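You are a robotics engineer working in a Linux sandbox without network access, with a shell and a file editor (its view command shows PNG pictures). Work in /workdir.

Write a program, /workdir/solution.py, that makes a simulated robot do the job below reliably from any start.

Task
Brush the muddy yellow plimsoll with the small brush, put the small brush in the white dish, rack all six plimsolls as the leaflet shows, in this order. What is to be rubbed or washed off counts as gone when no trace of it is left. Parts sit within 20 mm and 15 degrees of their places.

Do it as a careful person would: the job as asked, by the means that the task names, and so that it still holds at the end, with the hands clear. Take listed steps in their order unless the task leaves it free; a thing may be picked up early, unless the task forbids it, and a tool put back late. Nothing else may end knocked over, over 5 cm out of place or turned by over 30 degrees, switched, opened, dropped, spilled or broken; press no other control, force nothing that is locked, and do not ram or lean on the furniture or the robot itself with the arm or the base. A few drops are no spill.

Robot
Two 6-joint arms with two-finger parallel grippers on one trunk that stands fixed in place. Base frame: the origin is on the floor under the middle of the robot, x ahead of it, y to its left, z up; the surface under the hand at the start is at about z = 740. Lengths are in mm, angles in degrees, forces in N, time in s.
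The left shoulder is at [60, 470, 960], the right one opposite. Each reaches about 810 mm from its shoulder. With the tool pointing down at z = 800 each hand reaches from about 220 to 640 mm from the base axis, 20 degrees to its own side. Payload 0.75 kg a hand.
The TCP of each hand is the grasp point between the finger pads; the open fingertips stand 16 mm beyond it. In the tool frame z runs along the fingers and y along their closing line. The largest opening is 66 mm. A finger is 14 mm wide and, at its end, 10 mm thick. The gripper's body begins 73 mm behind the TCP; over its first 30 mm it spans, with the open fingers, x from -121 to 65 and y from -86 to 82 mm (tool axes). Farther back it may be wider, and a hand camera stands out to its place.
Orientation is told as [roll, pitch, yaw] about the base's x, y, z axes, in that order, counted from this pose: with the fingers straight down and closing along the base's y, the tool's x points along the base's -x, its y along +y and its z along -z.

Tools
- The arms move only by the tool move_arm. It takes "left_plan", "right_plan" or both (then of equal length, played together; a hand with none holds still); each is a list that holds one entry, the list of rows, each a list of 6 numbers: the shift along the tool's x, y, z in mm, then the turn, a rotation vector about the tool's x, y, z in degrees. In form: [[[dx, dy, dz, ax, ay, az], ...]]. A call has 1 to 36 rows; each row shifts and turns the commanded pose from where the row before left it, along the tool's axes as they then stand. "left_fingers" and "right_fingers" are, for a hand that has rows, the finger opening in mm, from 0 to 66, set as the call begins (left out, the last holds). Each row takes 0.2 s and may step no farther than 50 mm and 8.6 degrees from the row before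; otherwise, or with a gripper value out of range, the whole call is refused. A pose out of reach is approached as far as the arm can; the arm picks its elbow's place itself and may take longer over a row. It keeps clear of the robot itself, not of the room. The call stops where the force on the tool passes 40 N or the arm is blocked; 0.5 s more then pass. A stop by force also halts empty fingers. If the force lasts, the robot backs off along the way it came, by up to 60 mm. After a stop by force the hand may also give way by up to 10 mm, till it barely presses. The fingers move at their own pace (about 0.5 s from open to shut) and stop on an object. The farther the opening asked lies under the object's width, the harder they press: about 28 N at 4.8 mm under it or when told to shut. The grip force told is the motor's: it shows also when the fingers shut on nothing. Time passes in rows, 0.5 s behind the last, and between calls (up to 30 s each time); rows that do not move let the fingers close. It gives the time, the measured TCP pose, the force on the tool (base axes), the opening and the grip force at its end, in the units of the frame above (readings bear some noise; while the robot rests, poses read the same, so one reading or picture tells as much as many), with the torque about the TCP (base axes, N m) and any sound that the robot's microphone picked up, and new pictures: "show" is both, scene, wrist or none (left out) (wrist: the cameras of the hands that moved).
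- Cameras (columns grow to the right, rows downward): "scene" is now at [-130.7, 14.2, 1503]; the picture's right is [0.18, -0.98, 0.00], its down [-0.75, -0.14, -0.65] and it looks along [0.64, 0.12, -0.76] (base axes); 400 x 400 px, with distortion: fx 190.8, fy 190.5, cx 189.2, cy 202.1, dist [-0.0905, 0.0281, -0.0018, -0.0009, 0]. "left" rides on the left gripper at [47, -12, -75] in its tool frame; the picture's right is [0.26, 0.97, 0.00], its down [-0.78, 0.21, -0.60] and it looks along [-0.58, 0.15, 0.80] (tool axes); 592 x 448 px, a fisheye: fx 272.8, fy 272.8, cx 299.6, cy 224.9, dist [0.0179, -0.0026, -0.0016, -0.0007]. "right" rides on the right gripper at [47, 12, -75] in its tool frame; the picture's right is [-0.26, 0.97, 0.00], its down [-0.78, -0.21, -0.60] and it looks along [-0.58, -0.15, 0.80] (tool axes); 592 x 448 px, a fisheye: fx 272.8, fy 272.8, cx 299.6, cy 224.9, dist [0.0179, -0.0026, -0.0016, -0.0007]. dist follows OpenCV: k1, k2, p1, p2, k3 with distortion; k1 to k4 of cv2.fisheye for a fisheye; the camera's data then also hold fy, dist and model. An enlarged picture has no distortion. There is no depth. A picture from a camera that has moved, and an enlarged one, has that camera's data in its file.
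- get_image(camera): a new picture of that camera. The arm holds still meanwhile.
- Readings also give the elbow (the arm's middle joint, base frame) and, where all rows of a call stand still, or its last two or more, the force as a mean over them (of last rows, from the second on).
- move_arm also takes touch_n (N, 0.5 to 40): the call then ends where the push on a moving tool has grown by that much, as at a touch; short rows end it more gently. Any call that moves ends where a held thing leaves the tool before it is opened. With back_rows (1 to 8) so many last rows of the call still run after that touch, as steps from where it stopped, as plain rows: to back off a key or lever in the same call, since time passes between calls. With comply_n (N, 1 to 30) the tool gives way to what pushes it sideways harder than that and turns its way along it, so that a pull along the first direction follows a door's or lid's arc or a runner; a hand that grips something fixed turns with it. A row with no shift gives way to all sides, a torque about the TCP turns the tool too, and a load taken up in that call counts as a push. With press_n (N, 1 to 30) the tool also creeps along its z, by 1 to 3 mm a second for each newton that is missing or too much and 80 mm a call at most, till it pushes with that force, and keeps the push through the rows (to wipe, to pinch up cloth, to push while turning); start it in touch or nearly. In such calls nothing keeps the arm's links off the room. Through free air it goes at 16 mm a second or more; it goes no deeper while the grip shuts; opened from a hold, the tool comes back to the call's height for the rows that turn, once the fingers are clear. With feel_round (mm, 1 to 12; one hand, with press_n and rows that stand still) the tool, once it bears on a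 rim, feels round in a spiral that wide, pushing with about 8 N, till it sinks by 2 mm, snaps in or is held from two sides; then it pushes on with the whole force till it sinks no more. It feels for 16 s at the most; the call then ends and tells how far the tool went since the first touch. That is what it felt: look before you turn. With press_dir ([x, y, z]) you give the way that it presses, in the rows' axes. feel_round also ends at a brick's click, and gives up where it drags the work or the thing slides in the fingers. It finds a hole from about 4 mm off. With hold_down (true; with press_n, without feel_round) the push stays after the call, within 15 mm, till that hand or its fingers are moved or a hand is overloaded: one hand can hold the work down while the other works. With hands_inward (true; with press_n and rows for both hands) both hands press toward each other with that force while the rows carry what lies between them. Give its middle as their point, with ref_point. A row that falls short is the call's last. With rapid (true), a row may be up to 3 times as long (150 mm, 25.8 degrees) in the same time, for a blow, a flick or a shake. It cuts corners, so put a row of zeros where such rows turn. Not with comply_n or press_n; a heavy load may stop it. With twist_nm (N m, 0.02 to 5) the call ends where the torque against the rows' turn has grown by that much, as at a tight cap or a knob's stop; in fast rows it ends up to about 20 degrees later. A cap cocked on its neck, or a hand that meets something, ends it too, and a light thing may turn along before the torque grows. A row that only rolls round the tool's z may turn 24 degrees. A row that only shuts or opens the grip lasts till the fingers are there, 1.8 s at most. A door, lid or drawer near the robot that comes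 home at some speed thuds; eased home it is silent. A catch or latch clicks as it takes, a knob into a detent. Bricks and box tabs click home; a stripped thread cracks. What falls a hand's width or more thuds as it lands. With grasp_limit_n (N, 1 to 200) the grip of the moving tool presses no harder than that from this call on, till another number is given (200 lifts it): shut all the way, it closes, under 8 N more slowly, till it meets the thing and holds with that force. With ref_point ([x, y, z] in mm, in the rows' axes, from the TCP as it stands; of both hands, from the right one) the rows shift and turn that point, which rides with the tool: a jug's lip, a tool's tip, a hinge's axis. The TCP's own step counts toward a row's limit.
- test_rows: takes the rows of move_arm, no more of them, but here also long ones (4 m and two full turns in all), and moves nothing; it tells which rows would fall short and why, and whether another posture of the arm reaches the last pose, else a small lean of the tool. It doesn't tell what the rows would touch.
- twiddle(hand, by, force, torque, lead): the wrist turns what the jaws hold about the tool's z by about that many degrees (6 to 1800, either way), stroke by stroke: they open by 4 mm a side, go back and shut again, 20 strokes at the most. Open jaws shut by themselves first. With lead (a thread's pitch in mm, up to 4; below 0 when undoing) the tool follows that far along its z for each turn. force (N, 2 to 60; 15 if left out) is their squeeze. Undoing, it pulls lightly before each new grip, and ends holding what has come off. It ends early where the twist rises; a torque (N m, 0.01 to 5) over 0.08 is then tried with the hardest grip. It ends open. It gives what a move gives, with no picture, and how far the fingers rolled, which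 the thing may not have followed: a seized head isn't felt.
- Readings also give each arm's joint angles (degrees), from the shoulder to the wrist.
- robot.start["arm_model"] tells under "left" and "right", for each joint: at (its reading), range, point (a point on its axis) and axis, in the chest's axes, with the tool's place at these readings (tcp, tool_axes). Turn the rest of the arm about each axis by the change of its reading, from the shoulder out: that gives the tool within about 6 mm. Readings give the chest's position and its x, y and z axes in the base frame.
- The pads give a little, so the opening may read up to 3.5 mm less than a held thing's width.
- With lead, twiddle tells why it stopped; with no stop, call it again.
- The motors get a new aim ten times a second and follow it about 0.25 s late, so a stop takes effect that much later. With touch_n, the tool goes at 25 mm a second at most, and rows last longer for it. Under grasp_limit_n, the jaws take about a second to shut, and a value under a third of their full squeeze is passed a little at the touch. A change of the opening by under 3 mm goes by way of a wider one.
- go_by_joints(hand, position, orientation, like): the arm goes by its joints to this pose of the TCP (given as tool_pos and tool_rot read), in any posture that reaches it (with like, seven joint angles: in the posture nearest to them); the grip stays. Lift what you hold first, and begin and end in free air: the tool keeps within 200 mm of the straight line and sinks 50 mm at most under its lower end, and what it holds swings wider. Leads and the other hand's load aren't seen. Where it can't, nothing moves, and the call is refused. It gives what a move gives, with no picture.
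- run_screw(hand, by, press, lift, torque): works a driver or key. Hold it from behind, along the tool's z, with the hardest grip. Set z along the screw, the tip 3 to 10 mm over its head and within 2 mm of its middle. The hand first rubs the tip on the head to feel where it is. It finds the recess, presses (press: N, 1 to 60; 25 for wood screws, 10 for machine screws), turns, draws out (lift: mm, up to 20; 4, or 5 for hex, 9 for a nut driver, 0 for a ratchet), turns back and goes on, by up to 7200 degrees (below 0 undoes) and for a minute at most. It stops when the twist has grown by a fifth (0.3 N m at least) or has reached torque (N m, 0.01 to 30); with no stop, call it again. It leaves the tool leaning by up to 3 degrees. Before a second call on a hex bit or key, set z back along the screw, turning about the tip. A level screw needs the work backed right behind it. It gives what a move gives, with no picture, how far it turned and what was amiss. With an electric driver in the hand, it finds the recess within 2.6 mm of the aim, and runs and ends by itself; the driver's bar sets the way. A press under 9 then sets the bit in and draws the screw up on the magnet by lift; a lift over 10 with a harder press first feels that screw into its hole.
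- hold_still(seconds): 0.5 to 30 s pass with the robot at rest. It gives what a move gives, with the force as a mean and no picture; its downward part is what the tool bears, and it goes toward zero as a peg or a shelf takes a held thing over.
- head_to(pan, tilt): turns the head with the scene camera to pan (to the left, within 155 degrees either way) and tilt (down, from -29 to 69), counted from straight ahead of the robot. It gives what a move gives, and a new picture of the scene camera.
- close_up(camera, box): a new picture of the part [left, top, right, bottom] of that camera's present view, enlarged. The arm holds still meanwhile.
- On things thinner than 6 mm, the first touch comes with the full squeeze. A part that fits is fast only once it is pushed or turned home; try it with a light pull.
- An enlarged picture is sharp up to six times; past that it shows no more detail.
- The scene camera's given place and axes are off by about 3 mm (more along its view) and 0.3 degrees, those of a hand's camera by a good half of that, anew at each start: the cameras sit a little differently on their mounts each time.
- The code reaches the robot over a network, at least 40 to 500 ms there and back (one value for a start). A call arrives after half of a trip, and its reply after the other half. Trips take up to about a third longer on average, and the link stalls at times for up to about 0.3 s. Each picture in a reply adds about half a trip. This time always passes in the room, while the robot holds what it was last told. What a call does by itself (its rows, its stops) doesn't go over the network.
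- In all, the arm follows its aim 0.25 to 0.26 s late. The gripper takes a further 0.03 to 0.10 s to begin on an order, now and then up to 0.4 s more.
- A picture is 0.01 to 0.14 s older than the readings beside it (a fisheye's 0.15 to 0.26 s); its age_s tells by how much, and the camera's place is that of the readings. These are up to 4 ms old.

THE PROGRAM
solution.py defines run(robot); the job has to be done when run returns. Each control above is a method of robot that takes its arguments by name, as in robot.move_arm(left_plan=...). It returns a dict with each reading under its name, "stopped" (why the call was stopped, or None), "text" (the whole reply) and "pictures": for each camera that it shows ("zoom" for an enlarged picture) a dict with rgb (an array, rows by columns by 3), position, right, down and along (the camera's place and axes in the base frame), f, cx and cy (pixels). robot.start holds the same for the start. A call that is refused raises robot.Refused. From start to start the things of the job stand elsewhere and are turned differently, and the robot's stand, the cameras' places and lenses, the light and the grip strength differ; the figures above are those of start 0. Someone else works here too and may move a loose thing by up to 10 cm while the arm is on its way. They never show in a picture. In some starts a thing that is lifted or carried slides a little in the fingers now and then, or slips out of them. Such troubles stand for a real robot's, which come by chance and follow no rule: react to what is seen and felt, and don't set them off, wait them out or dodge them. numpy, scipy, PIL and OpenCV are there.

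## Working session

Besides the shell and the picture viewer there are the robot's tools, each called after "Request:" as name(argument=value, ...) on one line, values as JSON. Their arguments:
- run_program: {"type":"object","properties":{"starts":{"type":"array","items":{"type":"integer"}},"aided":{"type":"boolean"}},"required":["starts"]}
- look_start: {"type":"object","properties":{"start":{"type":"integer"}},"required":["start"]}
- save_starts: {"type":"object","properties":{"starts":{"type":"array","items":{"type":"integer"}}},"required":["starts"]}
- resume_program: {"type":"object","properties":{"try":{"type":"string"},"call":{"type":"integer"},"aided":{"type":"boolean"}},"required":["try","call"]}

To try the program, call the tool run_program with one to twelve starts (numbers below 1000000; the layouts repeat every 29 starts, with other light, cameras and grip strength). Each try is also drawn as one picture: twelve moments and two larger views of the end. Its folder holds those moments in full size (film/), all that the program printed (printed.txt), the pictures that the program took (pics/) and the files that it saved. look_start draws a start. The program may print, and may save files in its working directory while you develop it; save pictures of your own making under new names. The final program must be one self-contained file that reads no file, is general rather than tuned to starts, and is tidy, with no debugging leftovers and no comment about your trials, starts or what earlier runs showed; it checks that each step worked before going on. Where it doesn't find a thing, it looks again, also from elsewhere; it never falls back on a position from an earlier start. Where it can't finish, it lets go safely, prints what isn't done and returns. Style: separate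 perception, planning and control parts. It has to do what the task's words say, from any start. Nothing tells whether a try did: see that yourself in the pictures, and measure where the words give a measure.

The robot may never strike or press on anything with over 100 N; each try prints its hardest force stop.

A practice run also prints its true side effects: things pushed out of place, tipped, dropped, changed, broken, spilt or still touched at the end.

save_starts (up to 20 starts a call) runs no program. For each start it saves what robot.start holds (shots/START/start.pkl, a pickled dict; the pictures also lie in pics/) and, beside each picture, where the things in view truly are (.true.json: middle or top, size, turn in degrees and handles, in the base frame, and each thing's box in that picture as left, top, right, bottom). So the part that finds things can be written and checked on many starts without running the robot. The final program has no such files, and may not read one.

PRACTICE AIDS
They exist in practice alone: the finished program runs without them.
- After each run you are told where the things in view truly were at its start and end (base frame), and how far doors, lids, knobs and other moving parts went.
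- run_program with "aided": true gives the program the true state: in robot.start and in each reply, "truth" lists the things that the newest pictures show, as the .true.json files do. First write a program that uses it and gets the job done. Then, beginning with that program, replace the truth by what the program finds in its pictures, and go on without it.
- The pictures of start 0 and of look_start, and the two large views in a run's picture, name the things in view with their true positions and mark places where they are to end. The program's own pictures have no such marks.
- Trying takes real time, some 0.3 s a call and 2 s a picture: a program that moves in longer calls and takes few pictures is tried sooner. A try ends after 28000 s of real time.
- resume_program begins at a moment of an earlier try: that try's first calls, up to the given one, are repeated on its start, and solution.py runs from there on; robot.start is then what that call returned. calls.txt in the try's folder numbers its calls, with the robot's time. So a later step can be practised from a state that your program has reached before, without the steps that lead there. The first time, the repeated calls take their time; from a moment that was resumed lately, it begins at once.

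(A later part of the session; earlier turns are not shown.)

```bash
cd /workdir && cat src/p4b_pushing.py
```

```text
# =============================================================================
# Planning: pushing a thing to where the fingers have room to take it
# =============================================================================

class Chart:
    """Distances to the obstacles on a lattice round a spot on the table, to try many positions at once."""

    CELL, SPAN, MARGIN, LEVELS, FAR, ARM = 2.0, 78, 110, 130, 14.0, 590.0

    def __init__(self, frame, parts):
        """The rack is fixed and takes no harm from a graze, so it counts as a little thinner."""
        self.frame = frame
        across = np.arange(-self.SPAN - self.MARGIN, self.SPAN + self.MARGIN + 1, dtype=np.float32) * self.CELL
        axes = across, across, np.arange(self.LEVELS, dtype=np.float32) * self.CELL
        field = np.full([len(axis) for axis in axes], self.FAR, np.float32)
        for pose, solid in parts:
            corners = carry(inverse(frame) @ pose, solid.corners)
            cut = tuple(slice(*np.searchsorted(axis, (low - self.FAR, high + self.FAR)))
                        for axis, low, high in zip(axes, corners.min(0), corners.max(0)))
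            x, y, z = np.ix_(*(axis[part] for axis, part in zip(axes, cut)))
            faces = (solid.faces @ inverse(pose) @ frame + (0, 0, 0, 2 * (solid in RACK.solids))).astype(np.float32)
            field[cut] = np.minimum(field[cut], reduce(np.maximum, (a * x + b * y + d + c * z for a, b, c, d in faces)))
        self.field = np.ascontiguousarray(np.moveaxis(field.clip(-self.FAR) * 4, 2, 0).round(), np.int8)
        self.from_above = np.minimum.accumulate(self.field[::-1])[::-1]
        self.stations = np.stack(np.meshgrid(*[across[self.MARGIN:-self.MARGIN]] * 2, [0], indexing="ij"), -1)[:, :, 0]

    def room(self, points, field, every=1):
        """The clearance of the points, when shifted to each station, or to every few."""
        x, y, z = np.round(points / self.CELL).astype(int).T
        inside = (np.maximum(abs(x), abs(y)) <= self.MARGIN) & (z < self.LEVELS)
        windows = sliding_window_view(field, self.stations.shape[:2], axis=(1, 2))[..., ::every, ::every]
        return windows[z[inside].clip(0), x[inside] + self.MARGIN, y[inside] + self.MARGIN].min(0) / np.float32(4)

    def spare_reach(self, tool, every=1):
        """By how much the nearer arm is long enough for a tool pose, when shifted to each station."""
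        wrist = carry(raised(tool, HOVER / 2), (0, 0, -WRIST_TO_TCP))
        shoulders = carry(inverse(self.frame), [SHOULDER[hand][:3, 3] for hand in HANDS]) - wrist
        x, y = self.stations[::every, :1, X], self.stations[:1, ::every, Y]
        return self.ARM - np.sqrt(np.minimum(*((x - a) ** 2 + (y - b) ** 2 + c ** 2 for a, b, c in shoulders)))

    def cells(self, at):
        return tuple(np.clip(np.round(part / self.CELL).astype(int) + self.SPAN, 0, 2 * self.SPAN)
                     for part in (at.real, at.imag))


class Slider:
    """How a flat-lying thing gives way to fingers. Points of the plane are complex, angles in radians."""

    FRICTION, SPAN = 0.15, 240

    def __init__(self, shape):
        sides, bounds = compass(24) @ (1, 1j), (shape.skin[:, :2] @ compass(24).T).max(0)
        heights = grid(*[range(-self.SPAN, self.SPAN + 1)] * 2) @ compass(24).T - bounds
        self.distances, self.normals = heights.max(1), sides[heights.argmax(1)]
        self.gyration = 0.75 * bounds.max()

    def cells(self, points):
        x, y = (np.clip(part + self.SPAN + 0.5, 0, 2 * self.SPAN).astype(int) for part in (points.real, points.imag))
        return x * (2 * self.SPAN + 1) + y

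    def apart(self, points, angle):
        """How far from the thing, which is turned by an angle, the nearest of each row of points is."""
        return self.distances[self.cells(points / np.exp(1j * angle))].min(-1)

    def yielded(self, outline, way, at, angle):
        """The thing's position and angle once it is out of the way of a finger that has gone some way."""
        spin = np.exp(1j * angle)
        points = (outline - at[..., None]) / spin[..., None]
        point = np.take_along_axis(points, self.distances[self.cells(points)].argmin(-1)[..., None], -1)[..., 0]
        lever, inward, way = 1j * point, -self.normals[self.cells(point)], way / spin
        force = (way - lever * (way * lever.conj()).real / (self.gyration ** 2 + abs(lever) ** 2)) / inward
        force = inward * (1 + 1j * np.clip(force.imag / np.maximum(force.real, 1e-3), -self.FRICTION, self.FRICTION))
        turning = (force * lever.conj()).real / self.gyration ** 2
        depth = np.maximum(-self.distances[self.cells(point)], 0)
        amount = depth / np.maximum(((force + lever * turning) / inward).real, 0.4)
        return at + force * amount * spin, angle + turning * amount


@dataclass
class Push:
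    """The tool comes in to `start` and goes straight to `end`; the thing should then be at `outcome`."""
    hand: str
    opening: float
    pinch: bool         # whether the fingers hold an end of the thing on the way
    start: Place
    end: Place
    outcome: Place
    prospect: float     # what it will still cost, after that, to take the thing


class PushPlanner:
    """Maps what it costs to push a thing clear from each pose near its own, and chooses pushes by that map."""

    TURNS, STEP, COARSE, TIP_Z, TOUCH_Z = 36, 3.0, 3, 15.0, 30.0
    WAYS = np.array([1, 1j, -1, -1j])
    STRIDES = (2, 3, 4, 6, 8, 11)       # the lengths of the map's pushes, in its cells
    ERRORS = np.array([0, 3j, -3j])     # of the fingers' place, to either side of their way
    SNUG, DOUBT, LOST = 2.0, 14.0, 225.0

    def __init__(self, planner, name):
        world = planner.world
        self.planner, self.name, self.shape = planner, name, world.things[name].shape
        self.random, self.slider = np.random.default_rng(len(planner.setbacks)), Slider(self.shape)
        spot = (inverse(world.pose("rack")) @ world.pose(name))[:2, 3]
        self.origin = shift(*np.round(spot / Chart.CELL) * Chart.CELL)
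        self.chart = Chart(world.pose("rack") @ self.origin, planner.solids([name]))
        self.cell = self.COARSE * self.chart.CELL
        self.map_attitudes()
        self.map_prospects(world.ground)

    def state(self):
        """The thing's position and angle in the chart."""
        world = self.planner.world
        pose = inverse(world.pose("rack") @ self.origin) @ world.pose(self.name)
        return pose[:2, 3] @ (1, 1j), np.radians(yaw_of(pose))

    def turns(self, angle):
        """An angle in the map's steps."""
        return angle * self.TURNS / (2 * np.pi)

    def holds_good(self):
        return self.planner.world.things[self.name].shape is self.shape and abs(self.state()[0]) < 80

    @staticmethod
    def outline(points, count=12):
        """So many points evenly round some points of the plane; far away if there are none."""
        if not len(points):
            return np.full(count, 1e4 + 0j)
        ring = points[np.argmax(points @ compass(16).T, 0)[np.r_[:16, 0]]] @ (1, 1j)
        along = np.r_[0, np.cumsum(abs(np.diff(ring)))]
        return np.interp(np.arange(count) * along[-1] / count, along, ring)

    def attitudes_of_hand(self):
        """(tool, opening) with one finger or both low enough to push, and neither likely to graze the top."""
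        leans = [(a, b) for a, b in grid(*[range(-45, 46, 15)] * 2) if a * b == 0 or abs(a) <= 30 and -30 <= b < 0]
        for lean, yaw, opening in itertools.product(leans, (0, 90, 180, 270), (0, 16, 52)):
            tool = turn(Y, lean[1]) @ turn(X, lean[0]) @ turn(Z, yaw) @ POINTING_DOWN
            low, high = sorted(finger[:, Z].min() for finger in np.split(carry(tool, finger_points(opening)), 2))
            both = high - low < 18
            lift = min(self.TIP_Z - low, self.TIP_Z + 6 - high) if both else self.TIP_Z - low
            if (both or high + lift > self.TOUCH_Z + 6) and carry(tool, BODY_SKIN)[:, Z].min() + lift > 52:
                yield raised(tool, lift), opening

    def map_attitudes(self):
        """For each attitude: where the hand can be, and the outlines of its fingers at the thing's height.

        It comes in along its fingers; a flank may then glance off an edge, but an end would land on it.
        """
        chart, self.attitudes, tips, rooms = self.chart, [], [], []
        for tool, opening in self.attitudes_of_hand():
            within = chart.spare_reach(tool) > 0
            within[[0, -1]] = within[:, [0, -1]] = False
            if within.any():
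                points = hand_points(opening)
                ends = np.vstack([points[points[:, Z] > 10] - (0, 0, back) for back in np.arange(0, ENTRY, 4)])
                beside = np.minimum(chart.room(carry(tool, points), chart.field),
                                    chart.room(carry(backed(tool, ENTRY), points), chart.from_above))
                above = np.minimum(beside, chart.room(carry(tool, ends), chart.field) - 1.5)
                rooms.append(np.where(within, [above, beside], 0))
                fingers = np.split(carry(tool, finger_points(opening)), 2)
                tips.append([self.outline(finger[finger[:, Z] < self.TOUCH_Z, :2]) for finger in fingers])
                self.attitudes.append((tool, opening))
        self.tips, (self.room_above, self.room_beside) = np.array(tips), np.moveaxis(rooms, 1, 0)

    def cost(self, room, length):
        """Of a push so long, in which the hand has so much room."""
        return np.where(room > self.SNUG, 8 + length / 12 + np.maximum(8 - room, 0) ** 2 / 3, self.LOST)

    def closing_in(self, attitude, start, ways, angle):
        """Of hands placed about the thing, those that are just clear of it, each with the ways that lead to it."""
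        tips = self.tips[attitude].reshape(len(start), -1) + start[:, None]
        clear = self.slider.apart(tips, angle)
        near = np.flatnonzero((clear > 3.5) & (clear < 3.5 + self.cell))
        k, way = np.nonzero(self.slider.apart(tips[near, None] + 8 * ways[:, None], angle) < clear[near, None] - 3)
        return attitude[near[k]], start[near[k]], way

    def advanced(self, attitude, hand, way, at, angle):
        """The thing's position and angle once the hand has gone one more step."""
        for finger in (0, 1):
            at, angle = self.slider.yielded(self.tips[attitude, finger] + hand[..., None], way, at, angle)
        return at, angle

    def shifted(self, maps, margin, fill):
        """Windows on maps: entry [..., i, j] is a map as seen i - margin and j - margin cells further on."""
        padded = np.pad(maps, [(0, 0)] * (maps.ndim - 2) + [(margin, margin)] * 2, constant_values=fill)
        return sliding_window_view(padded, maps.shape[-2:], axis=(-2, -1))

    def map_runs(self):
        """For each stride, way and attitude: the cost of a push that begins in each cell."""
        runs = np.zeros((len(self.STRIDES), 4, *self.room_above[:, ::self.COARSE, ::self.COARSE].shape), np.uint8)
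        for k, way in enumerate(self.WAYS):
            room = self.room_above
            for far in range(1, self.STRIDES[-1] * self.COARSE + 1):
                room = np.minimum(room, np.roll(self.room_beside, -far * int(way.real + way.imag), 1 + k % 2))
                if far / self.COARSE in self.STRIDES:
                    best = ndimage.maximum_filter1d(room, self.COARSE, 2 - k % 2)[:, ::self.COARSE, ::self.COARSE]
                    runs[self.STRIDES.index(far / self.COARSE), k] = self.cost(best, far * self.chart.CELL)
        return runs

    def moves(self, angle, runs, margin):
        """The steps (turns and cells) that pushes give the thing at an angle, and their cost in each cell.

        A push also costs as much as its outcome may differ from the whole step that stands for it.
        """
        spots = grid(*[np.arange(-margin, margin + 1) * self.cell] * 2) @ (1, 1j)
        spots = spots[self.slider.apart(spots[:, None], angle) < 56]
        attitude, start = np.repeat(np.arange(len(self.tips)), len(spots)), np.tile(spots, len(self.tips))
        attitude, start, way = self.closing_in(attitude, start, self.WAYS, angle)
        towards, pushes = self.WAYS[way, None], []
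        at, turned = (np.full((len(start), 2), value) for value in (0j, angle))
        for far in np.arange(1, self.STRIDES[-1] * self.cell / self.STEP + 1) * self.STEP:
            hand = start[:, None] + (far + self.ERRORS[1:]) * towards
            at, turned = self.advanced(attitude[:, None], hand, towards, at, turned)
            if far / self.cell in self.STRIDES:
                ends = np.dstack([self.turns(turned - angle), at.real / self.cell, at.imag / self.cell])
                step = ends.mean(1, keepdims=True).round()
                doubt = np.linalg.norm(ends - step, axis=2).mean(1) * self.DOUBT
                pushes.append(np.c_[step[:, 0], doubt, 0 * way + self.STRIDES.index(far / self.cell), way, attitude,
                                    start.real / self.cell + margin, start.imag / self.cell + margin])
        pushes = np.vstack(pushes).round().astype(int)
        pushes = pushes[pushes[:, :3].any(1) & (pushes[:, 3] < 256 - self.LOST)]
        pushes = pushes[np.lexsort(pushes[:, :3].T)]
        groups = np.split(pushes, np.flatnonzero(np.diff(pushes[:, :3], axis=0).any(1)) + 1)
        return (np.array([group[0, :3] for group in groups]),
                np.array([(runs[tuple(group[:, 4:].T)] + group[:, 3, None, None].astype(np.uint8)).min(0)
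                          for group in groups]))

    def map_taking(self):
        """For each turn and cell: the cost of taking the thing there, or of first pulling it out by an end."""
        chart, points, costs = self.chart, hand_points(self.shape.width + PLAY), []
        spots = carry(self.origin, chart.stations[::self.COARSE, ::self.COARSE])
        grasps = [(cost, grasp, chart.from_above) for cost, grasp in grasps_of(self.shape, (0, -25, 25))]
        grasps += [(8 + cost, pinch, chart.field) for cost, pinch in self.shape.pinches]
        for yaw in np.arange(self.TURNS) * 360 / self.TURNS:
            least = self.LOST
            for cost, grasp, field in grasps:
                tool = turn(Z, yaw) @ grasp
                room, spare = chart.room(carry(tool, points), field, self.COARSE), chart.spare_reach(tool, self.COARSE)
                effort = 2 * (cost + chart.FAR - room) + np.maximum(30 - spare, 0) / 3
                caged = RACK.cage.distance(spots + tool[:3, 3]) < 0
                least = np.minimum(least, np.where((spare > 0) & (room > 5) & ~caged, effort, self.LOST))
            costs.append(least)
        return np.array(costs, np.float32)

    def map_prospects(self, ground, margin=19):
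        """Value iteration over the thing's poses; the blur stands for the chance in each push's outcome."""
        chart, angles = self.chart, np.arange(self.TURNS) * 2 * np.pi / self.TURNS
        on_table = ground.distance(carry(chart.frame, chart.stations)) < 15
        self.fits = np.array([np.where(on_table, chart.room(carry(turn(Z, yaw), self.shape.skin), chart.field), -9)
                              for yaw in np.degrees(angles)])
        blocked = self.fits[:, ::self.COARSE, ::self.COARSE] < -1
        runs, in_the_way = self.shifted(self.map_runs(), margin, self.LOST), self.shifted(blocked, margin, True)
        moves = []
        for k, angle in enumerate(angles):
            steps, costs = self.moves(angle, runs, margin)
            way = [(steps * part).round().astype(int).T for part in (0.33, 0.67, 1)]
            way = [((k + turns) % self.TURNS, margin + x, margin + y) for turns, x, y in way]
            barred = np.any([in_the_way[cells] for cells in way], 0)
            moves.append((way[-1], np.where(barred, np.uint8(self.LOST), costs)))
        prospect = taking = self.map_taking()
        for _ in range(14):
            beside = ndimage.minimum_filter(np.where(blocked, self.LOST, prospect), 3) + 15
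            prospect = np.where(blocked, beside, prospect).clip(0, self.LOST)
            self.prospect = ndimage.gaussian_filter(prospect, 0.6, mode=("wrap", "nearest", "nearest"))
            ahead = self.shifted(self.prospect, margin, self.LOST)
            prospect = np.minimum(taking, [(ahead[end] + costs).min(0) for end, costs in moves])

    def look_up(self, at, angle):
        """The thing's clearance and its prospect at some poses."""
        turns, cell = self.turns(angle), at / self.cell + self.chart.SPAN / self.COARSE * (1 + 1j)
        return (self.fits[(np.round(turns).astype(int) % self.TURNS, *self.chart.cells(at))],
                ndimage.map_coordinates(self.prospect, [turns, cell.real, cell.imag], order=1, mode="grid-wrap"))

    def some(self, room, count):
        """Indices of so many at random; rather those with little room, which are the rarer."""
        return np.argsort(self.random.random(len(room)) * room ** 2)[:count]

    def sample(self, origin, angle, count=12000):
        """Pushes that the hand has room to begin: attitude, start and way."""
        stations, ways = self.chart.stations @ (1, 1j, 0), compass(16) @ (1, 1j)
        near = self.slider.apart(stations[..., None] - origin, angle) < 56
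        attitude, x, y = np.nonzero((self.room_above > self.SNUG) & near)
        keep = self.some(self.room_above[attitude, x, y], 15 * count)
        attitude, start, way = self.closing_in(attitude[keep], stations[x[keep], y[keep]] - origin, ways, angle)
        start, way = start + origin, ways[way]
        room = np.minimum(self.room_above[(attitude, *self.chart.cells(start))],
                          self.room_beside[(attitude, *self.chart.cells(start + 12 * way))])
        keep = np.flatnonzero(room > self.SNUG)
        keep = keep[self.some(room[keep], count)]
        return attitude[keep], start[keep], way[keep]

    def outcomes(self, origin, turned):
        """Rows of: cost, prospect, attitude, the hand's start and end, the thing's position and angle.

        Each push is also tried with the fingers a little off, and its prospect is the mean of those tries.
        """
        attitude, start, way = self.sample(origin, turned)
        at, angle = (np.full((len(start), len(self.ERRORS)), value) for value in (origin, turned))
        fits, prospect = self.look_up(at, angle)
        room, least = self.room_above[(attitude, *self.chart.cells(start))], min(fits.min(initial=2) - 1, 0.5)
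        rows = []
        for length in self.STEP * np.arange(1, 29):
            hand = start + way * length
            hands = hand[:, None] + way[:, None] * self.ERRORS
            at, angle = self.advanced(attitude[:, None], hands, way[:, None], at, angle)
            room = np.minimum(room, self.room_beside[(attitude, *self.chart.cells(hand))])
            fits, ahead = self.look_up(at, angle)
            prospect = np.where(fits > least, ahead, prospect)
            moved = abs(at[:, 0] - origin) + abs(angle[:, 0] - turned) * self.slider.gyration
            alive = (room > self.SNUG) & (fits[:, 0] > least)
            rows.append(np.c_[self.cost(room, length), prospect.mean(1), attitude, start, hand, at[:, 0], angle[:, 0]][
                alive & (moved > 6)])
            attitude, start, way, at, angle, room, prospect = (
                values[alive] for values in (attitude, start, way, at, angle, room, prospect))
        return np.vstack(rows)

    def pulls(self):
        """Ways to pinch an end of the thing and draw it along its length; first those with the most room."""
        world, opening, pulls = self.planner.world, self.shape.width + PLAY, []
        pose, obstacles, points = world.pose(self.name), self.planner.obstacles([self.name]), hand_points(opening)
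        for (cost, pinch), length in itertools.product(self.shape.pinches, (20, 35, 50)):
            way = [pose @ shift(x=np.sign(pinch[X, 3]) * far) for far in np.arange(0, length + 1, 5)]
            tools = [spot @ pinch for spot in way] + [backed(pose @ pinch, far) for far in (15, 30, ENTRY)]
            room = min(obstacles.distance(tool, points, 8) for tool in tools)
            if room > 0.5 and all(obstacles.distance(spot, self.shape.skin, 4) > -1 for spot in way):
                end = inverse(self.chart.frame) @ way[-1]
                prospect = self.look_up(end[:2, 3:].T @ (1, 1j), np.radians([yaw_of(end)]))[1][0]
                poses = [inverse(self.chart.frame) @ place for place in (pose @ pinch, way[-1] @ pinch)] + [end]
                pulls.append((self.cost(room + 2, length) + cost + prospect - 8, prospect, opening, poses, True))
        return sorted(pulls, key=lambda pull: pull[0])

    def pushes(self):
        """The most promising pushes, in the same form: total cost, prospect, opening, poses, whether it pinches."""
        rows = self.outcomes(*self.state())
        for cost, prospect, attitude, start, end, at, angle in rows[np.argsort(rows[:, :2].real.sum(1))][:6000]:
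            tool, opening = self.attitudes[int(attitude.real)]
            poses = [shift(point.real, point.imag) @ pose
                     for point, pose in ((start, tool), (end, tool), (at, turn(Z, np.degrees(angle.real))))]
            yield (cost + prospect).real, prospect.real, opening, poses, False

    def plan(self):
        """The most promising push or pull that an arm can make; None if none leads anywhere."""
        world = self.planner.world
        for _, prospect, opening, poses, pinch in heapq.merge(self.pulls(), self.pushes(), key=lambda move: move[0]):
            places = [Place("rack", self.origin @ pose) for pose in poses]
            strain, hand = min((sum(self.planner.strain(hand, place.where(world)) for place in places[:2]), hand)
                               for hand in HANDS)
            if np.isfinite(strain) and prospect < self.LOST - 20:
                return Push(hand, opening, pinch, *places, prospect)
        return None
```

```bash
cd /workdir && cat src/p4a_planning.py
```

```text
# =============================================================================
# Planning: grasps, places and paths
# =============================================================================

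JOINT_LOW = np.array([-170, -90, 30, -130, 18, -170])
JOINT_HIGH = np.array([170, 66, 160, 130, 120, 170])
LEANS = (0, 10, -10, 20, -20, 30, -30, 40, -40)
HOVER = 70.0
DETOUR = 3.0        # the cost of setting a thing down on the way
HARDLY = 14.0       # the cost above which a thing that is in the hand is rather taken anew
STROKE = 16.0       # how far the brush goes to either side
ENTRY = 56.0        # how far a pushing hand comes in along its fingers
PLAY = 16.0         # by how much the fingers are wider than what they come down on
PARKED = {"left": shift(250, 600, 1080) @ POINTING_DOWN, "right": shift(250, -560, 1080) @ POINTING_DOWN}


def raised(pose, height):
    return shift(z=height) @ pose


def above(tool, height):
    """The tool drawn up as steeply as it can be without a finger moving towards what is between them."""
    return shift(*unit((0, 0, 1) - tool[Z, Y] * tool[:3, Y]) * height) @ tool


def backed(tool, far):
    """The tool drawn back along its fingers."""
    return tool @ shift(z=-far)


def hand_points(opening):
    return np.vstack([finger_points(opening), BODY_SKIN])


OPEN_HAND = hand_points(FULLY_OPEN)


def grasps_of(shape, leans=LEANS):
    """(cost, tool pose in the thing's frame): across its width, leaning along its length."""
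    grasps = [(cost + (lean / 25) ** 2, hold @ turn(Y, lean) @ turn(Z, flip) @ POINTING_DOWN)
              for cost, hold in shape.holds for lean in leans for flip in (0, 180)]
    return [(cost, grasp) for cost, grasp in grasps
            if min(solid.distance(carry(grasp, BODY_SKIN)).min() for solid in shape.solids) > 6]


class Obstacles:
    """A snapshot of placed solids above the table."""

    def __init__(self, parts):
        self.parts = [(inverse(pose), solid) for pose, solid in parts]
        corners = [carry(pose, solid.corners) for pose, solid in parts]
        self.low = np.array([c.min(0) for c in corners]).reshape(-1, 3)
        self.high = np.array([c.max(0) for c in corners]).reshape(-1, 3)

    def distance(self, pose, points, enough=30.0):
        """The least distance of the placed points from any solid, up to what is enough."""
        points = carry(pose, points)
        low, high, least = self.low - enough, self.high + enough, enough
        for k in np.flatnonzero(((low < points.max(0)) & (high > points.min(0))).all(1)):
            back, solid = self.parts[k]
            near = points[((points > low[k]) & (points < high[k])).all(1)]
            least = solid.distance(carry(back, near)).min(initial=least)
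        return least

    def clearance(self, pose, points, enough=30.0):
        """The same, and from the table, whose level is known better."""
        return min(self.distance(pose, points, enough), 2 * ((points @ pose[Z, :3]).min() + pose[Z, 3] - TABLE_Z))


@dataclass
class Place:
    """A pose for a thing, in the frame of the thing that it goes on or into."""
    base: str
    pose: np.ndarray
    cost: float = 0.0
    contact: float = None   # for brushing: where along its length the brush bears, amid its strokes
    sweep: tuple = ((0, 0, 0),)     # the shifts, in the thing's axes, that the hand goes through there

    def where(self, world):
        return world.pose(self.base) @ self.pose


@dataclass
class Leg:
    """One hand takes a thing, with the tool at `grasp` in the thing's frame, to a goal or to a stop on the way."""
    hand: str
    grasp: np.ndarray
    place: Place
    cost: float
    final: bool = True


class Planner:
    def __init__(self, world):
        self.world = world
        self.setbacks = []      # (hand, tool pose) where something has gone wrong

    def solids(self, but=()):
        return self.world.solids([name for name in self.world.things if name not in but]) + [(np.eye(4), STAND)]

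    def obstacles(self, but=(), arm=None):
        return Obstacles(self.solids(but) + (self.world.arm_solids(arm) if arm else []))

    def reach(self, hand, tool):
        """The joint readings for a tool pose, or None where the arm would be near a limit or its stand."""
        joints = self.world.joints_for(hand, tool)
        if joints is None or (joints < JOINT_LOW).any() or (joints > JOINT_HIGH).any():
            return None
        if STAND.distance(tool[:3, 3]) < 200 and STAND.distance(carry(tool_at(hand, joints), OPEN_HAND)).min() < 4:
            return None
        return joints

    # ---- grasps

    def strain(self, hand, tool, clear=raised):
        """A cost for being at a pose and getting clear of it: for joints near their ends, and for setbacks there."""
        low = self.reach(hand, tool)
        high = None if low is None else self.reach(hand, clear(tool, HOVER))
        if high is None or abs(high - low).max() > 45:
            return np.inf
        stretch = sum(np.interp(q[2], (30, 50), (1, 0)) + np.interp(q[4], (18, 35), (1, 0))
                      + np.interp(abs(q[5]), (160, 170), (0, 2)) for q in (low, high)) / 2
        return stretch + sum(1.5 for who, pose in self.setbacks if who == hand
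                             and np.linalg.norm((pose - tool)[:2, 3]) < 25 and gap(pose, tool)[1] < 12)

    @staticmethod
    def tightness(tool, points, obstacles):
        """A cost for coming down to a pose with open fingers; infinite where the hand would touch."""
        room = 12.0
        for height in (0, 20, 40):
            room = obstacles.clearance(above(tool, height), points, room)
            if room <= 2:
                return np.inf
        return ((12 - room) / 4) ** 2

    def options(self, name):
        """(cost, hand, grasp) for each way to hold a thing; the first is the present one, if it is held."""
        thing = self.world.things[name]
        present = [(0, thing.hand, inverse(self.world.grip(name)))] if thing.hand else []
        return present + [(cost, hand, grasp) for cost, grasp in grasps_of(thing.shape) for hand in HANDS]

    def holding(self, name, options, poses, obstacles, spent=0, limit=np.inf, wary=1):
        """What each option has cost so far, plus having the thing at some poses; infinite past a limit."""
        points = hand_points(self.world.things[name].shape.width + PLAY)
        costs = spent + np.array([cost / 2 for cost, _, _ in options])
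        for k, (_, hand, grasp) in enumerate(options):
            if costs[k] < limit:
                costs[k] += wary * max(self.strain(hand, pose @ grasp) for pose in poses)
            if costs[k] < limit:
                costs[k] += max(self.tightness(pose @ grasp, points, obstacles) for pose in poses)
        return np.where(costs < limit, costs, np.inf)

    def taking(self, name, options):
        """The cost of each option with the thing where it is."""
        if self.world.things[name].hand:
            return np.r_[0, np.full(len(options) - 1, np.inf)]
        return self.holding(name, options, [self.world.pose(name)], self.obstacles([name]))

    def leaving(self, name, options, place, spent=0, limit=np.inf):
        """What each option has cost so far, plus having the thing at a place."""
        obstacles = self.obstacles([name] if place.base == "rack" else [name, place.base])
        poses, spent = [place.where(self.world) @ shift(*end) for end in place.sweep], spent + place.cost
        if place.contact is None:
            return self.holding(name, options, poses, obstacles, spent, limit)
        levers = np.array([grasp[X, 3] - place.contact for _, _, grasp in options])
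        return self.holding(name, options, poses, obstacles, spent + (levers / 12) ** 2, limit, wary=3)

    def straight_leg(self, name, options, spent, goals, limit=np.inf):
        """The cheapest leg that ends at one of the goals; its hand is None if none costs less than a limit."""
        best = Leg(None, None, None, limit)
        for goal in sorted(goals, key=lambda goal: goal.cost):
            costs = self.leaving(name, options, goal, spent, best.cost)
            if costs.min() < best.cost:
                best = Leg(*options[np.argmin(costs)][1:], goal, costs.min())
        return best

    def lifting(self, name):
        """The easiest way to take a thing up, wherever it is to go; a caught shoe must also come free by it."""
        options, shape, pose = self.options(name), self.world.things[name].shape, self.world.pose(name)
        costs = self.taking(name, options)
        for k in np.argsort(costs)[:min(np.isfinite(costs).sum(), 10)]:
            _, hand, grasp = options[k]
            points = np.vstack([hand_points(shape.width), carry(inverse(grasp), shape.skin)])
            if not self.world.caught(name) or self.way_out(hand, pose @ grasp, points, name) is not None:
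                return Leg(hand, grasp, None, costs[k])
        return Leg(None, None, None, np.inf)

    def next_leg(self, name, goals):
        """The first leg of the cheapest way to one of the goals: straight there, or by way of a stop."""
        options = self.options(name)
        taking = self.taking(name, options)
        best = self.straight_leg(name, options, taking, goals)
        if best.cost < (HARDLY if self.world.things[name].hand else taking.min() + DETOUR + 1):
            return best
        easiest = self.straight_leg(name, options, 0, goals).cost
        ending = np.min([self.leaving(name, options, goal, 0, easiest + 4) for goal in goals] or [np.inf], axis=0)
        stops = self.free_places(name)
        for stop in stops:
            if best.cost <= taking.min() + easiest + DETOUR + 2 * stop.cost + 1:
                break
            second = self.leaving(name, options, stop, ending + DETOUR, best.cost - taking.min()).min()
            costs = self.leaving(name, options, stop, taking + second, best.cost)
            if costs.min() < best.cost:
                best = Leg(*options[np.argmin(costs)][1:], stop, costs.min(), final=False)
        if best.hand or np.isinf(easiest):
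            return best
        stops = [stop for stop in stops if max(gap(stop.where(self.world), self.world.pose(name))) > 40]
        return replace(self.straight_leg(name, options, taking, stops), final=False)

    # ---- free places

    def free_places(self, name, on_rack=True, middle=0, span=200):
        """Roomy places on the table or on the rack, between the arms or about some other y; the best first."""
        shape, rack, ground = self.world.things[name].shape, self.world.pose("rack"), self.world.ground
        obstacles, places = self.obstacles([name]), []
        for x, y, yaw in grid(np.arange(200, 600, 25), np.arange(-span, span + 1, 25), np.arange(-180, 180, 22.5)):
            pose = flat(x, middle + y, TABLE_Z, yaw)
            if ground.distance(carry(pose, shape.skin)).max() < 0:
                room = min(obstacles.distance(raised(pose, height), shape.skin, 28) for height in (0, 40))
                if room > 12:
                    places.append(Place("rack", inverse(rack) @ pose, (28 - room) / 28 + abs(y) / 400))
        beside = self.obstacles([name, "rack"])
        for y, yaw, flip in grid(np.arange(-200, 201, 25), (-40, -20, 0, 20, 40), (0, 180)):
            pose = flat(2, y, RACK.TOP, yaw + flip)
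            if on_rack and abs((rack @ pose)[Y, 3]) < 120 and beside.distance(rack @ pose, shape.skin) > 20:
                places.append(Place("rack", pose, 1 + abs(yaw) / 80))
        return sorted(places, key=lambda place: place.cost)

    def place_nearby(self, name):
        """A free place for a held thing that its hand gets to with little ado; None if there is none."""
        pose, options = self.world.pose(name), self.options(name)[:1]
        places = self.free_places(name, on_rack=not self.world.things[name].loose, middle=pose[Y, 3], span=300)
        ways = [np.dot(gap(pose, place.where(self.world)), (1 / 100, 1 / 60)) + 10 * (place.pose[Z, 3] > 30)
                for place in places]
        places = [replace(place, cost=place.cost + way) for place, way in zip(places, ways)]
        return self.straight_leg(name, options, 0, places).place

    def clearing_leg(self, name):
        """(shoe, leg) that takes the shoe nearest to a thing well away from it; None if none is near."""
        world = self.world
        pose, skin = world.pose(name), world.things[name].shape.skin
        room = {key: Obstacles(world.solids([key])).distance(pose, skin, 60) for key in PLIMSOLLS
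                if key != name and key in world.things and world.pose(key)[Z, 3] < TABLE_Z + 20}
        for shoe in sorted((key for key in room if room[key] < 60), key=room.get):
            places = [place for place in self.free_places(shoe, False, world.pose(shoe)[Y, 3], 300)
                      if gap(pose, place.where(world))[0] > 240]
            options = self.options(shoe)
            leg = self.straight_leg(shoe, options, self.taking(shoe, options), places)
            if leg.hand:
                return shoe, leg
        return None

    # ---- passing a tipped thing from hand to hand

    @staticmethod
    def crowding(shape, first, second):
        """A cost for having both hands on a thing, while either goes in or out along its fingers."""
        giver = Obstacles(finger_solids(first, shape.width + PLAY) + [(first, solid) for solid in HAND_BODY])
        points, room = hand_points(shape.upright.width + PLAY), 28.0
        for out, back in ((0, 0), (0, 35), (35, 0), (0, 70), (70, 0)):
            room = giver.distance(shift(*first[:3, Z] * out) @ backed(second, back), points, room)
            if room < 12:
                return np.inf
        return ((28 - room) / 8) ** 2

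    def meeting(self, name, giver, first, second, limit):
        """(cost, pose of the thing) in mid-air where both hands come at it from their own sides."""
        across = Rotation.align_vectors([(0, MIRROR[giver], 0)], [first[:3, Z] - second[:3, Z]])[0]
        facing, best = nudge(np.eye(4), np.r_[0, 0, 0, across.as_rotvec(degrees=True)]), (limit, None)
        obstacles = self.obstacles([name])
        for x, yaw, spin in grid((360, 440), (0, 20, -20), np.arange(0, 360, 20)):
            pose = flat(x, 0, TABLE_Z + 190, yaw) @ turn(Y, spin) @ facing
            tools = {giver: pose @ first, other(giver): pose @ second}
            cost = sum(1 + tool[Z, Z] for tool in tools.values())
            for hand, tool in tools.items():
                cost += self.strain(hand, tool, backed) if cost < best[0] else 0
            if cost < best[0] and all(obstacles.clearance(backed(tool, far), OPEN_HAND) >= 30
                                      for tool in tools.values() for far in (0, HOVER)):
                best = cost, pose
        return best

    def handover(self, name):
        """(leg, grasp): one hand offers a tipped thing, the other takes it as an upright one; None if they can't."""
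        shape, options = self.world.things[name].shape, self.options(name)
        seconds = [(cost / 4, shape.lie @ grasp) for cost, grasp in grasps_of(shape.upright)]
        costs = self.taking(name, options)[:, None] + [cost for cost, _ in seconds]
        best, least = None, costs.min() + 7
        for i, k in zip(*np.unravel_index(np.argsort(costs, axis=None), costs.shape)):
            (_, hand, first), second = options[i], seconds[k][1]
            if costs[i, k] >= least - 1.5:
                break
            cost = costs[i, k] + (self.crowding(shape, first, second) if gap(first, second)[0] > 40 else np.inf)
            extra, pose = self.meeting(name, hand, first, second, least - cost) if cost < least else (0, None)
            if pose is not None:
                least = cost + extra
                best = Leg(hand, first, Place("rack", inverse(self.world.pose("rack")) @ pose), least), second
        return best

    # ---- paths

    def lifted(self, hand, tool, height, drawn_in):
        """Joints for the tool at least so high and drawn in towards the shoulder, further if need be."""
        inward = unit((SHOULDER[hand][:3, 3] - tool[:3, 3]) * (1, 1, 0))
        for far in np.arange(drawn_in, drawn_in + 160, 20):
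            joints = self.reach(hand, shift(*inward * far) @ raised(tool, max(0, height - tool[Z, 3])))
            if joints is not None:
                return joints
        return None

    def line(self, hand, goals):
        """Joint waypoints that take the tool straight from pose to pose."""
        path = []
        for start, goal in zip([self.world.tool(hand), *goals], goals):
            far, turned = gap(start, goal)
            parts = np.linspace(0, 1, int(max(far / 10, turned / 4)) + 2)[1:]
            path += [self.world.joints_for(hand, blend(start, goal, part)) for part in parts]
        if any(joints is None for joints in path):
            raise Trouble(f"the {hand} hand can't reach that far")
        return path

    def bulk(self, hand, opening):
        """Points on a hand and its load, in the tool's frame."""
        held = self.world.held_by(hand)
        load = [carry(self.world.grip(held), self.world.things[held].shape.skin)] if held else []
        return np.vstack([hand_points(opening), *load])

    def way_up(self, hand):
        """The nearest pose that the hand and its load can slide to and rise from; None if there is none."""
        points = self.bulk(hand, self.world.stances[hand].opening)
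        return self.way_out(hand, self.world.tool(hand), points, self.world.held_by(hand))

    def way_out(self, hand, tool, points, load):
        """The same from any pose of the tool, for these points on the hand and its load."""
        obstacles = self.obstacles([load, "dish"])
        snug = min(obstacles.distance(tool, points), 2) - 2
        offsets = np.unique(np.r_[-24:25:6, -132:133:12])
        for x, y, yaw in sorted(grid(offsets, offsets, np.arange(-80, 81, 20)), key=np.linalg.norm):
            aside = nudge(tool, np.array([x, y, 0, 0, 0, yaw]))
            parts = np.linspace(0, 1, int(np.linalg.norm((x, y, yaw)) / 5) + 2)[1:]
            if (all(obstacles.distance(raised(aside, height), points, 4) > 2 for height in (24, 8, 16, 34, 46, 60))
                    and np.isfinite(self.strain(hand, aside))
                    and all(obstacles.distance(blend(tool, aside, part), points, 4) > snug for part in parts)):
                return aside
        return None

    def headroom(self, hand):
        """How far a loaded hand can go straight down before it or its load meets something."""
        tool, points = self.world.tool(hand), self.bulk(hand, self.world.stances[hand].opening)
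        obstacles, to_table = self.obstacles([self.world.held_by(hand)]), carry(tool, points)[:, Z].min() - TABLE_Z
        return next((depth for depth in np.arange(0, to_table, 2)
                     if obstacles.distance(raised(tool, -depth), points) < -2), to_table)

    def route(self, hand, goal, opening):
        """Joint waypoints that take the hand and its load to a pose, clear of everything."""
        world = self.world
        start, first, last = world.tool(hand), world.stances[hand].joints, self.reach(hand, goal)
        if last is None:
            raise Trouble(f"the {hand} hand can't reach that far")
        points, obstacles = self.bulk(hand, opening), self.obstacles([world.held_by(hand)], other(hand))
        ends = [(tool[:3, 3], obstacles.clearance(tool, points) - 3) for tool in (start, goal)]

        def spare(path):
            least = np.inf
            for a, b in zip([first] + path, path):
                for joints in np.linspace(a, b, int((abs(b - a) / (2, 2, 2, 5, 4, 6)).max()) + 2)[1:]:
                    tool = world.tool_for(hand, joints)
                    needed = min(22, *(room + np.linalg.norm(tool[:3, 3] - end) / 8 for end, room in ends))
                    least = min(least, obstacles.clearance(tool, points) - needed)
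                    if least < -12:
                        return least
            return least

        paths = [[last]]
        for drawn_in, height in itertools.product((0, 70, 150), (870, 910, 950, 1000, 1060)):
            out, back = (self.lifted(hand, tool, height, drawn_in) for tool in (start, goal))
            paths += [[joints for joints in via if joints is not None] + [last] for via in ([out], [back], [out, back])]
        best, most = None, -12
        for path in paths:
            room = spare(path)
            if room >= 0:
                return path
            if room > most:
                best, most = path, room
        if best is None:
            raise Trouble(f"no clear path was found for the {hand} hand")
        return best

    # ---- looking

    def lookouts(self, hand, point):
        """Tool poses from which the hand's camera sees a point between the fingers, each from another side."""
        shoulder, poses = SHOULDER[hand][:2, 3], []
        towards = point[:2] - shoulder
        spot = shoulder + unit(towards) * np.clip(np.linalg.norm(towards), 350, 650)
        for height, yaw in ((960, 0), (925, 45), (925, -45)):
            facing = flat(*spot, height, np.degrees(np.arctan2(towards[Y], towards[X])) + yaw)
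            line = [facing @ shift(x=-back) @ POINTING_DOWN for back in range(50, 300, 20)]
            poses += [pose for pose in line
                      if np.linalg.norm(pose[:2, 3] - shoulder) < 530 and self.reach(hand, pose) is not None][:1]
        return poses

    def viewpoint(self, hand, name):
        """A tool pose nearby from which the camera looks past the hand's load at a shoe's toe, or None."""
        world, held = self.world, self.world.held_by(hand)
        tool, shoe, best = world.tool(hand), world.pose(name), (np.inf, None)
        toe, rest = carry(shoe, oval(30, 32, 25, 12) + (55, 0, 0)), carry(shoe, oval(62, 24, 30, 12) - (12, 0, 0))
        cap = (shoe @ turn(Y, 25))[:3, Z]
        own = (finger_solids(np.eye(4), world.stances[hand].opening)
               + [(world.grip(held), solid) for solid in world.things[held].shape.solids])
        others = world.solids(set(world.things) - {name, held})
        for yaw, x, y, height in grid((0, 40, -40), np.arange(-120, 121, 20), np.arange(-120, 121, 20), (105, 135)):
            pose = nudge(tool, np.array([x, y, TABLE_Z + height - tool[Z, 3], 0, 0, yaw]))
            camera = pose @ world.mounts[hand]
            sight = unit(toe.mean(0) - camera[:3, 3])
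            cost = 2 + sight @ cap - sight @ camera[:3, Z] + np.hypot(x, y) / 1000 + abs(yaw) / 200
            if cost < best[0] and self.reach(hand, pose) is not None:
                points = np.vstack([toe, rest])
                hidden = unit(points - camera[:3, 3]) @ camera[:3, Z] < 0.66
                for place, solid in others + [(pose @ place, solid) for place, solid in own]:
                    hidden |= solid.hides(carry(inverse(place), camera[:3, 3]), carry(inverse(place), points))
                if not hidden[:len(toe)].any() and cost + hidden.mean() < best[0]:
                    best = cost + hidden.mean(), pose
        return best[1]

    def out_of_the_way(self, hand):
        """Where a hand waits: parked if it is empty, else over its own end of the table with its load level."""
        if not self.world.held_by(hand):
            return PARKED[hand]
        tool, ends = self.world.tool(hand), self.world.ground.corners[:, Y]
        spot = np.array([310, np.clip(-400 * MIRROR[hand], ends.min() + 30, ends.max() - 30), TABLE_Z + 140])
        for yaw in sorted(range(-180, 180, 30), key=abs):
            pose = nudge(tool, np.r_[spot - tool[:3, 3], 0, 0, yaw])
            if self.reach(hand, pose) is not None:
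                return pose
        return tool

    # ---- brushing

    def brushing_places(self, name, slope, askews=(0, 14, -14, 28, -28)):
        """Places for the brush across a shoe's toe and sloping down to it, where its strokes stay clear of all else.

        Strokes along the shoe would shove it away, and a hold far from the contact lets the brush swing.
        """
        shoe, obstacles = self.world.things[name].shape, self.obstacles([name, "brush"])
        tilt = turn(Y, slope)
        height = ((shoe.toe[shoe.toe[:, X] > 34] - shoe.TOE_MIDDLE) @ tilt[:3, Z]).max()
        places = [Place(name, shift(*shoe.TOE_MIDDLE) @ tilt @ flat(0, 0, height, across + askew) @ shift(x=-contact),
                        (askew / 14) ** 2 + (contact / 24) ** 2, contact, ((-STROKE, 0, 0), (STROKE, 0, 0)))
                  for across, askew, contact in grid((90, -90), askews, (0, 12, -12, 24, -24))]
        return [place for place in places
                if all(obstacles.clearance(place.where(self.world) @ shift(end, 0, -3), BRUSH.skin) > 6
                       for end in (-STROKE, STROKE))]

    def brushing_stop(self, name, slope):
        """A place on the table where a shoe is so much easier to brush that it pays to move it; else None."""
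        holds, options = self.options("brush"), self.options(name)
        taking, lifting = self.taking("brush", holds), self.taking(name, options)
        taker = holds[np.argmin(taking)][1]
        taking = np.minimum(taking, [taking.min() + DETOUR * (1.5 if hand == taker else 2.5) for _, hand, _ in holds])
        places = partial(self.brushing_places, name, slope)
        best, least = None, self.straight_leg("brush", holds, taking, places()).cost - DETOUR
        for stop in self.free_places(name, on_rack=False):
            if least <= taking.min() + lifting.min() + stop.cost + 1.5:
                break
            moving = self.leaving(name, options, stop, lifting, least - taking.min()).min()
            if np.isfinite(moving):
                with self.world.supposing(name, SHAPES[name], stop.where(self.world)):
                    leg = self.straight_leg("brush", holds, taking + moving, places([0]), least)
                if leg.hand:
                    best, least = stop, leg.cost
        return best


class Brushing:
    """Sets how to brush: as lightly as will do, since a hard stroke shoves the shoe along.

    Where the mud stays, the brush bears harder, and at another slope, which shifts its contact along the toe.
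    """

    def __init__(self):
        self.slopes = itertools.cycle((12, 16, 19))
        self.depth, self.slope, self.mud, self.touches, self.clean_looks = 3.5, next(self.slopes), None, 0, 0

    def note(self, mud, shoved):
        """Take in what a touch of the brush has done."""
        if shoved > 12:
            self.depth = max(self.depth - 1, 2)
        elif mud > 1 and self.mud - mud < 0.3:
            self.depth, self.slope = min(self.depth + 1.5, 11), next(self.slopes)
        self.mud, self.touches = mud, self.touches + 1
        self.clean_looks = self.clean_looks + 1 if mud < 1 else 0

    def done(self):
        """One more touch follows the first clean look, for traces too faint to be seen."""
        return self.clean_looks >= 2
```

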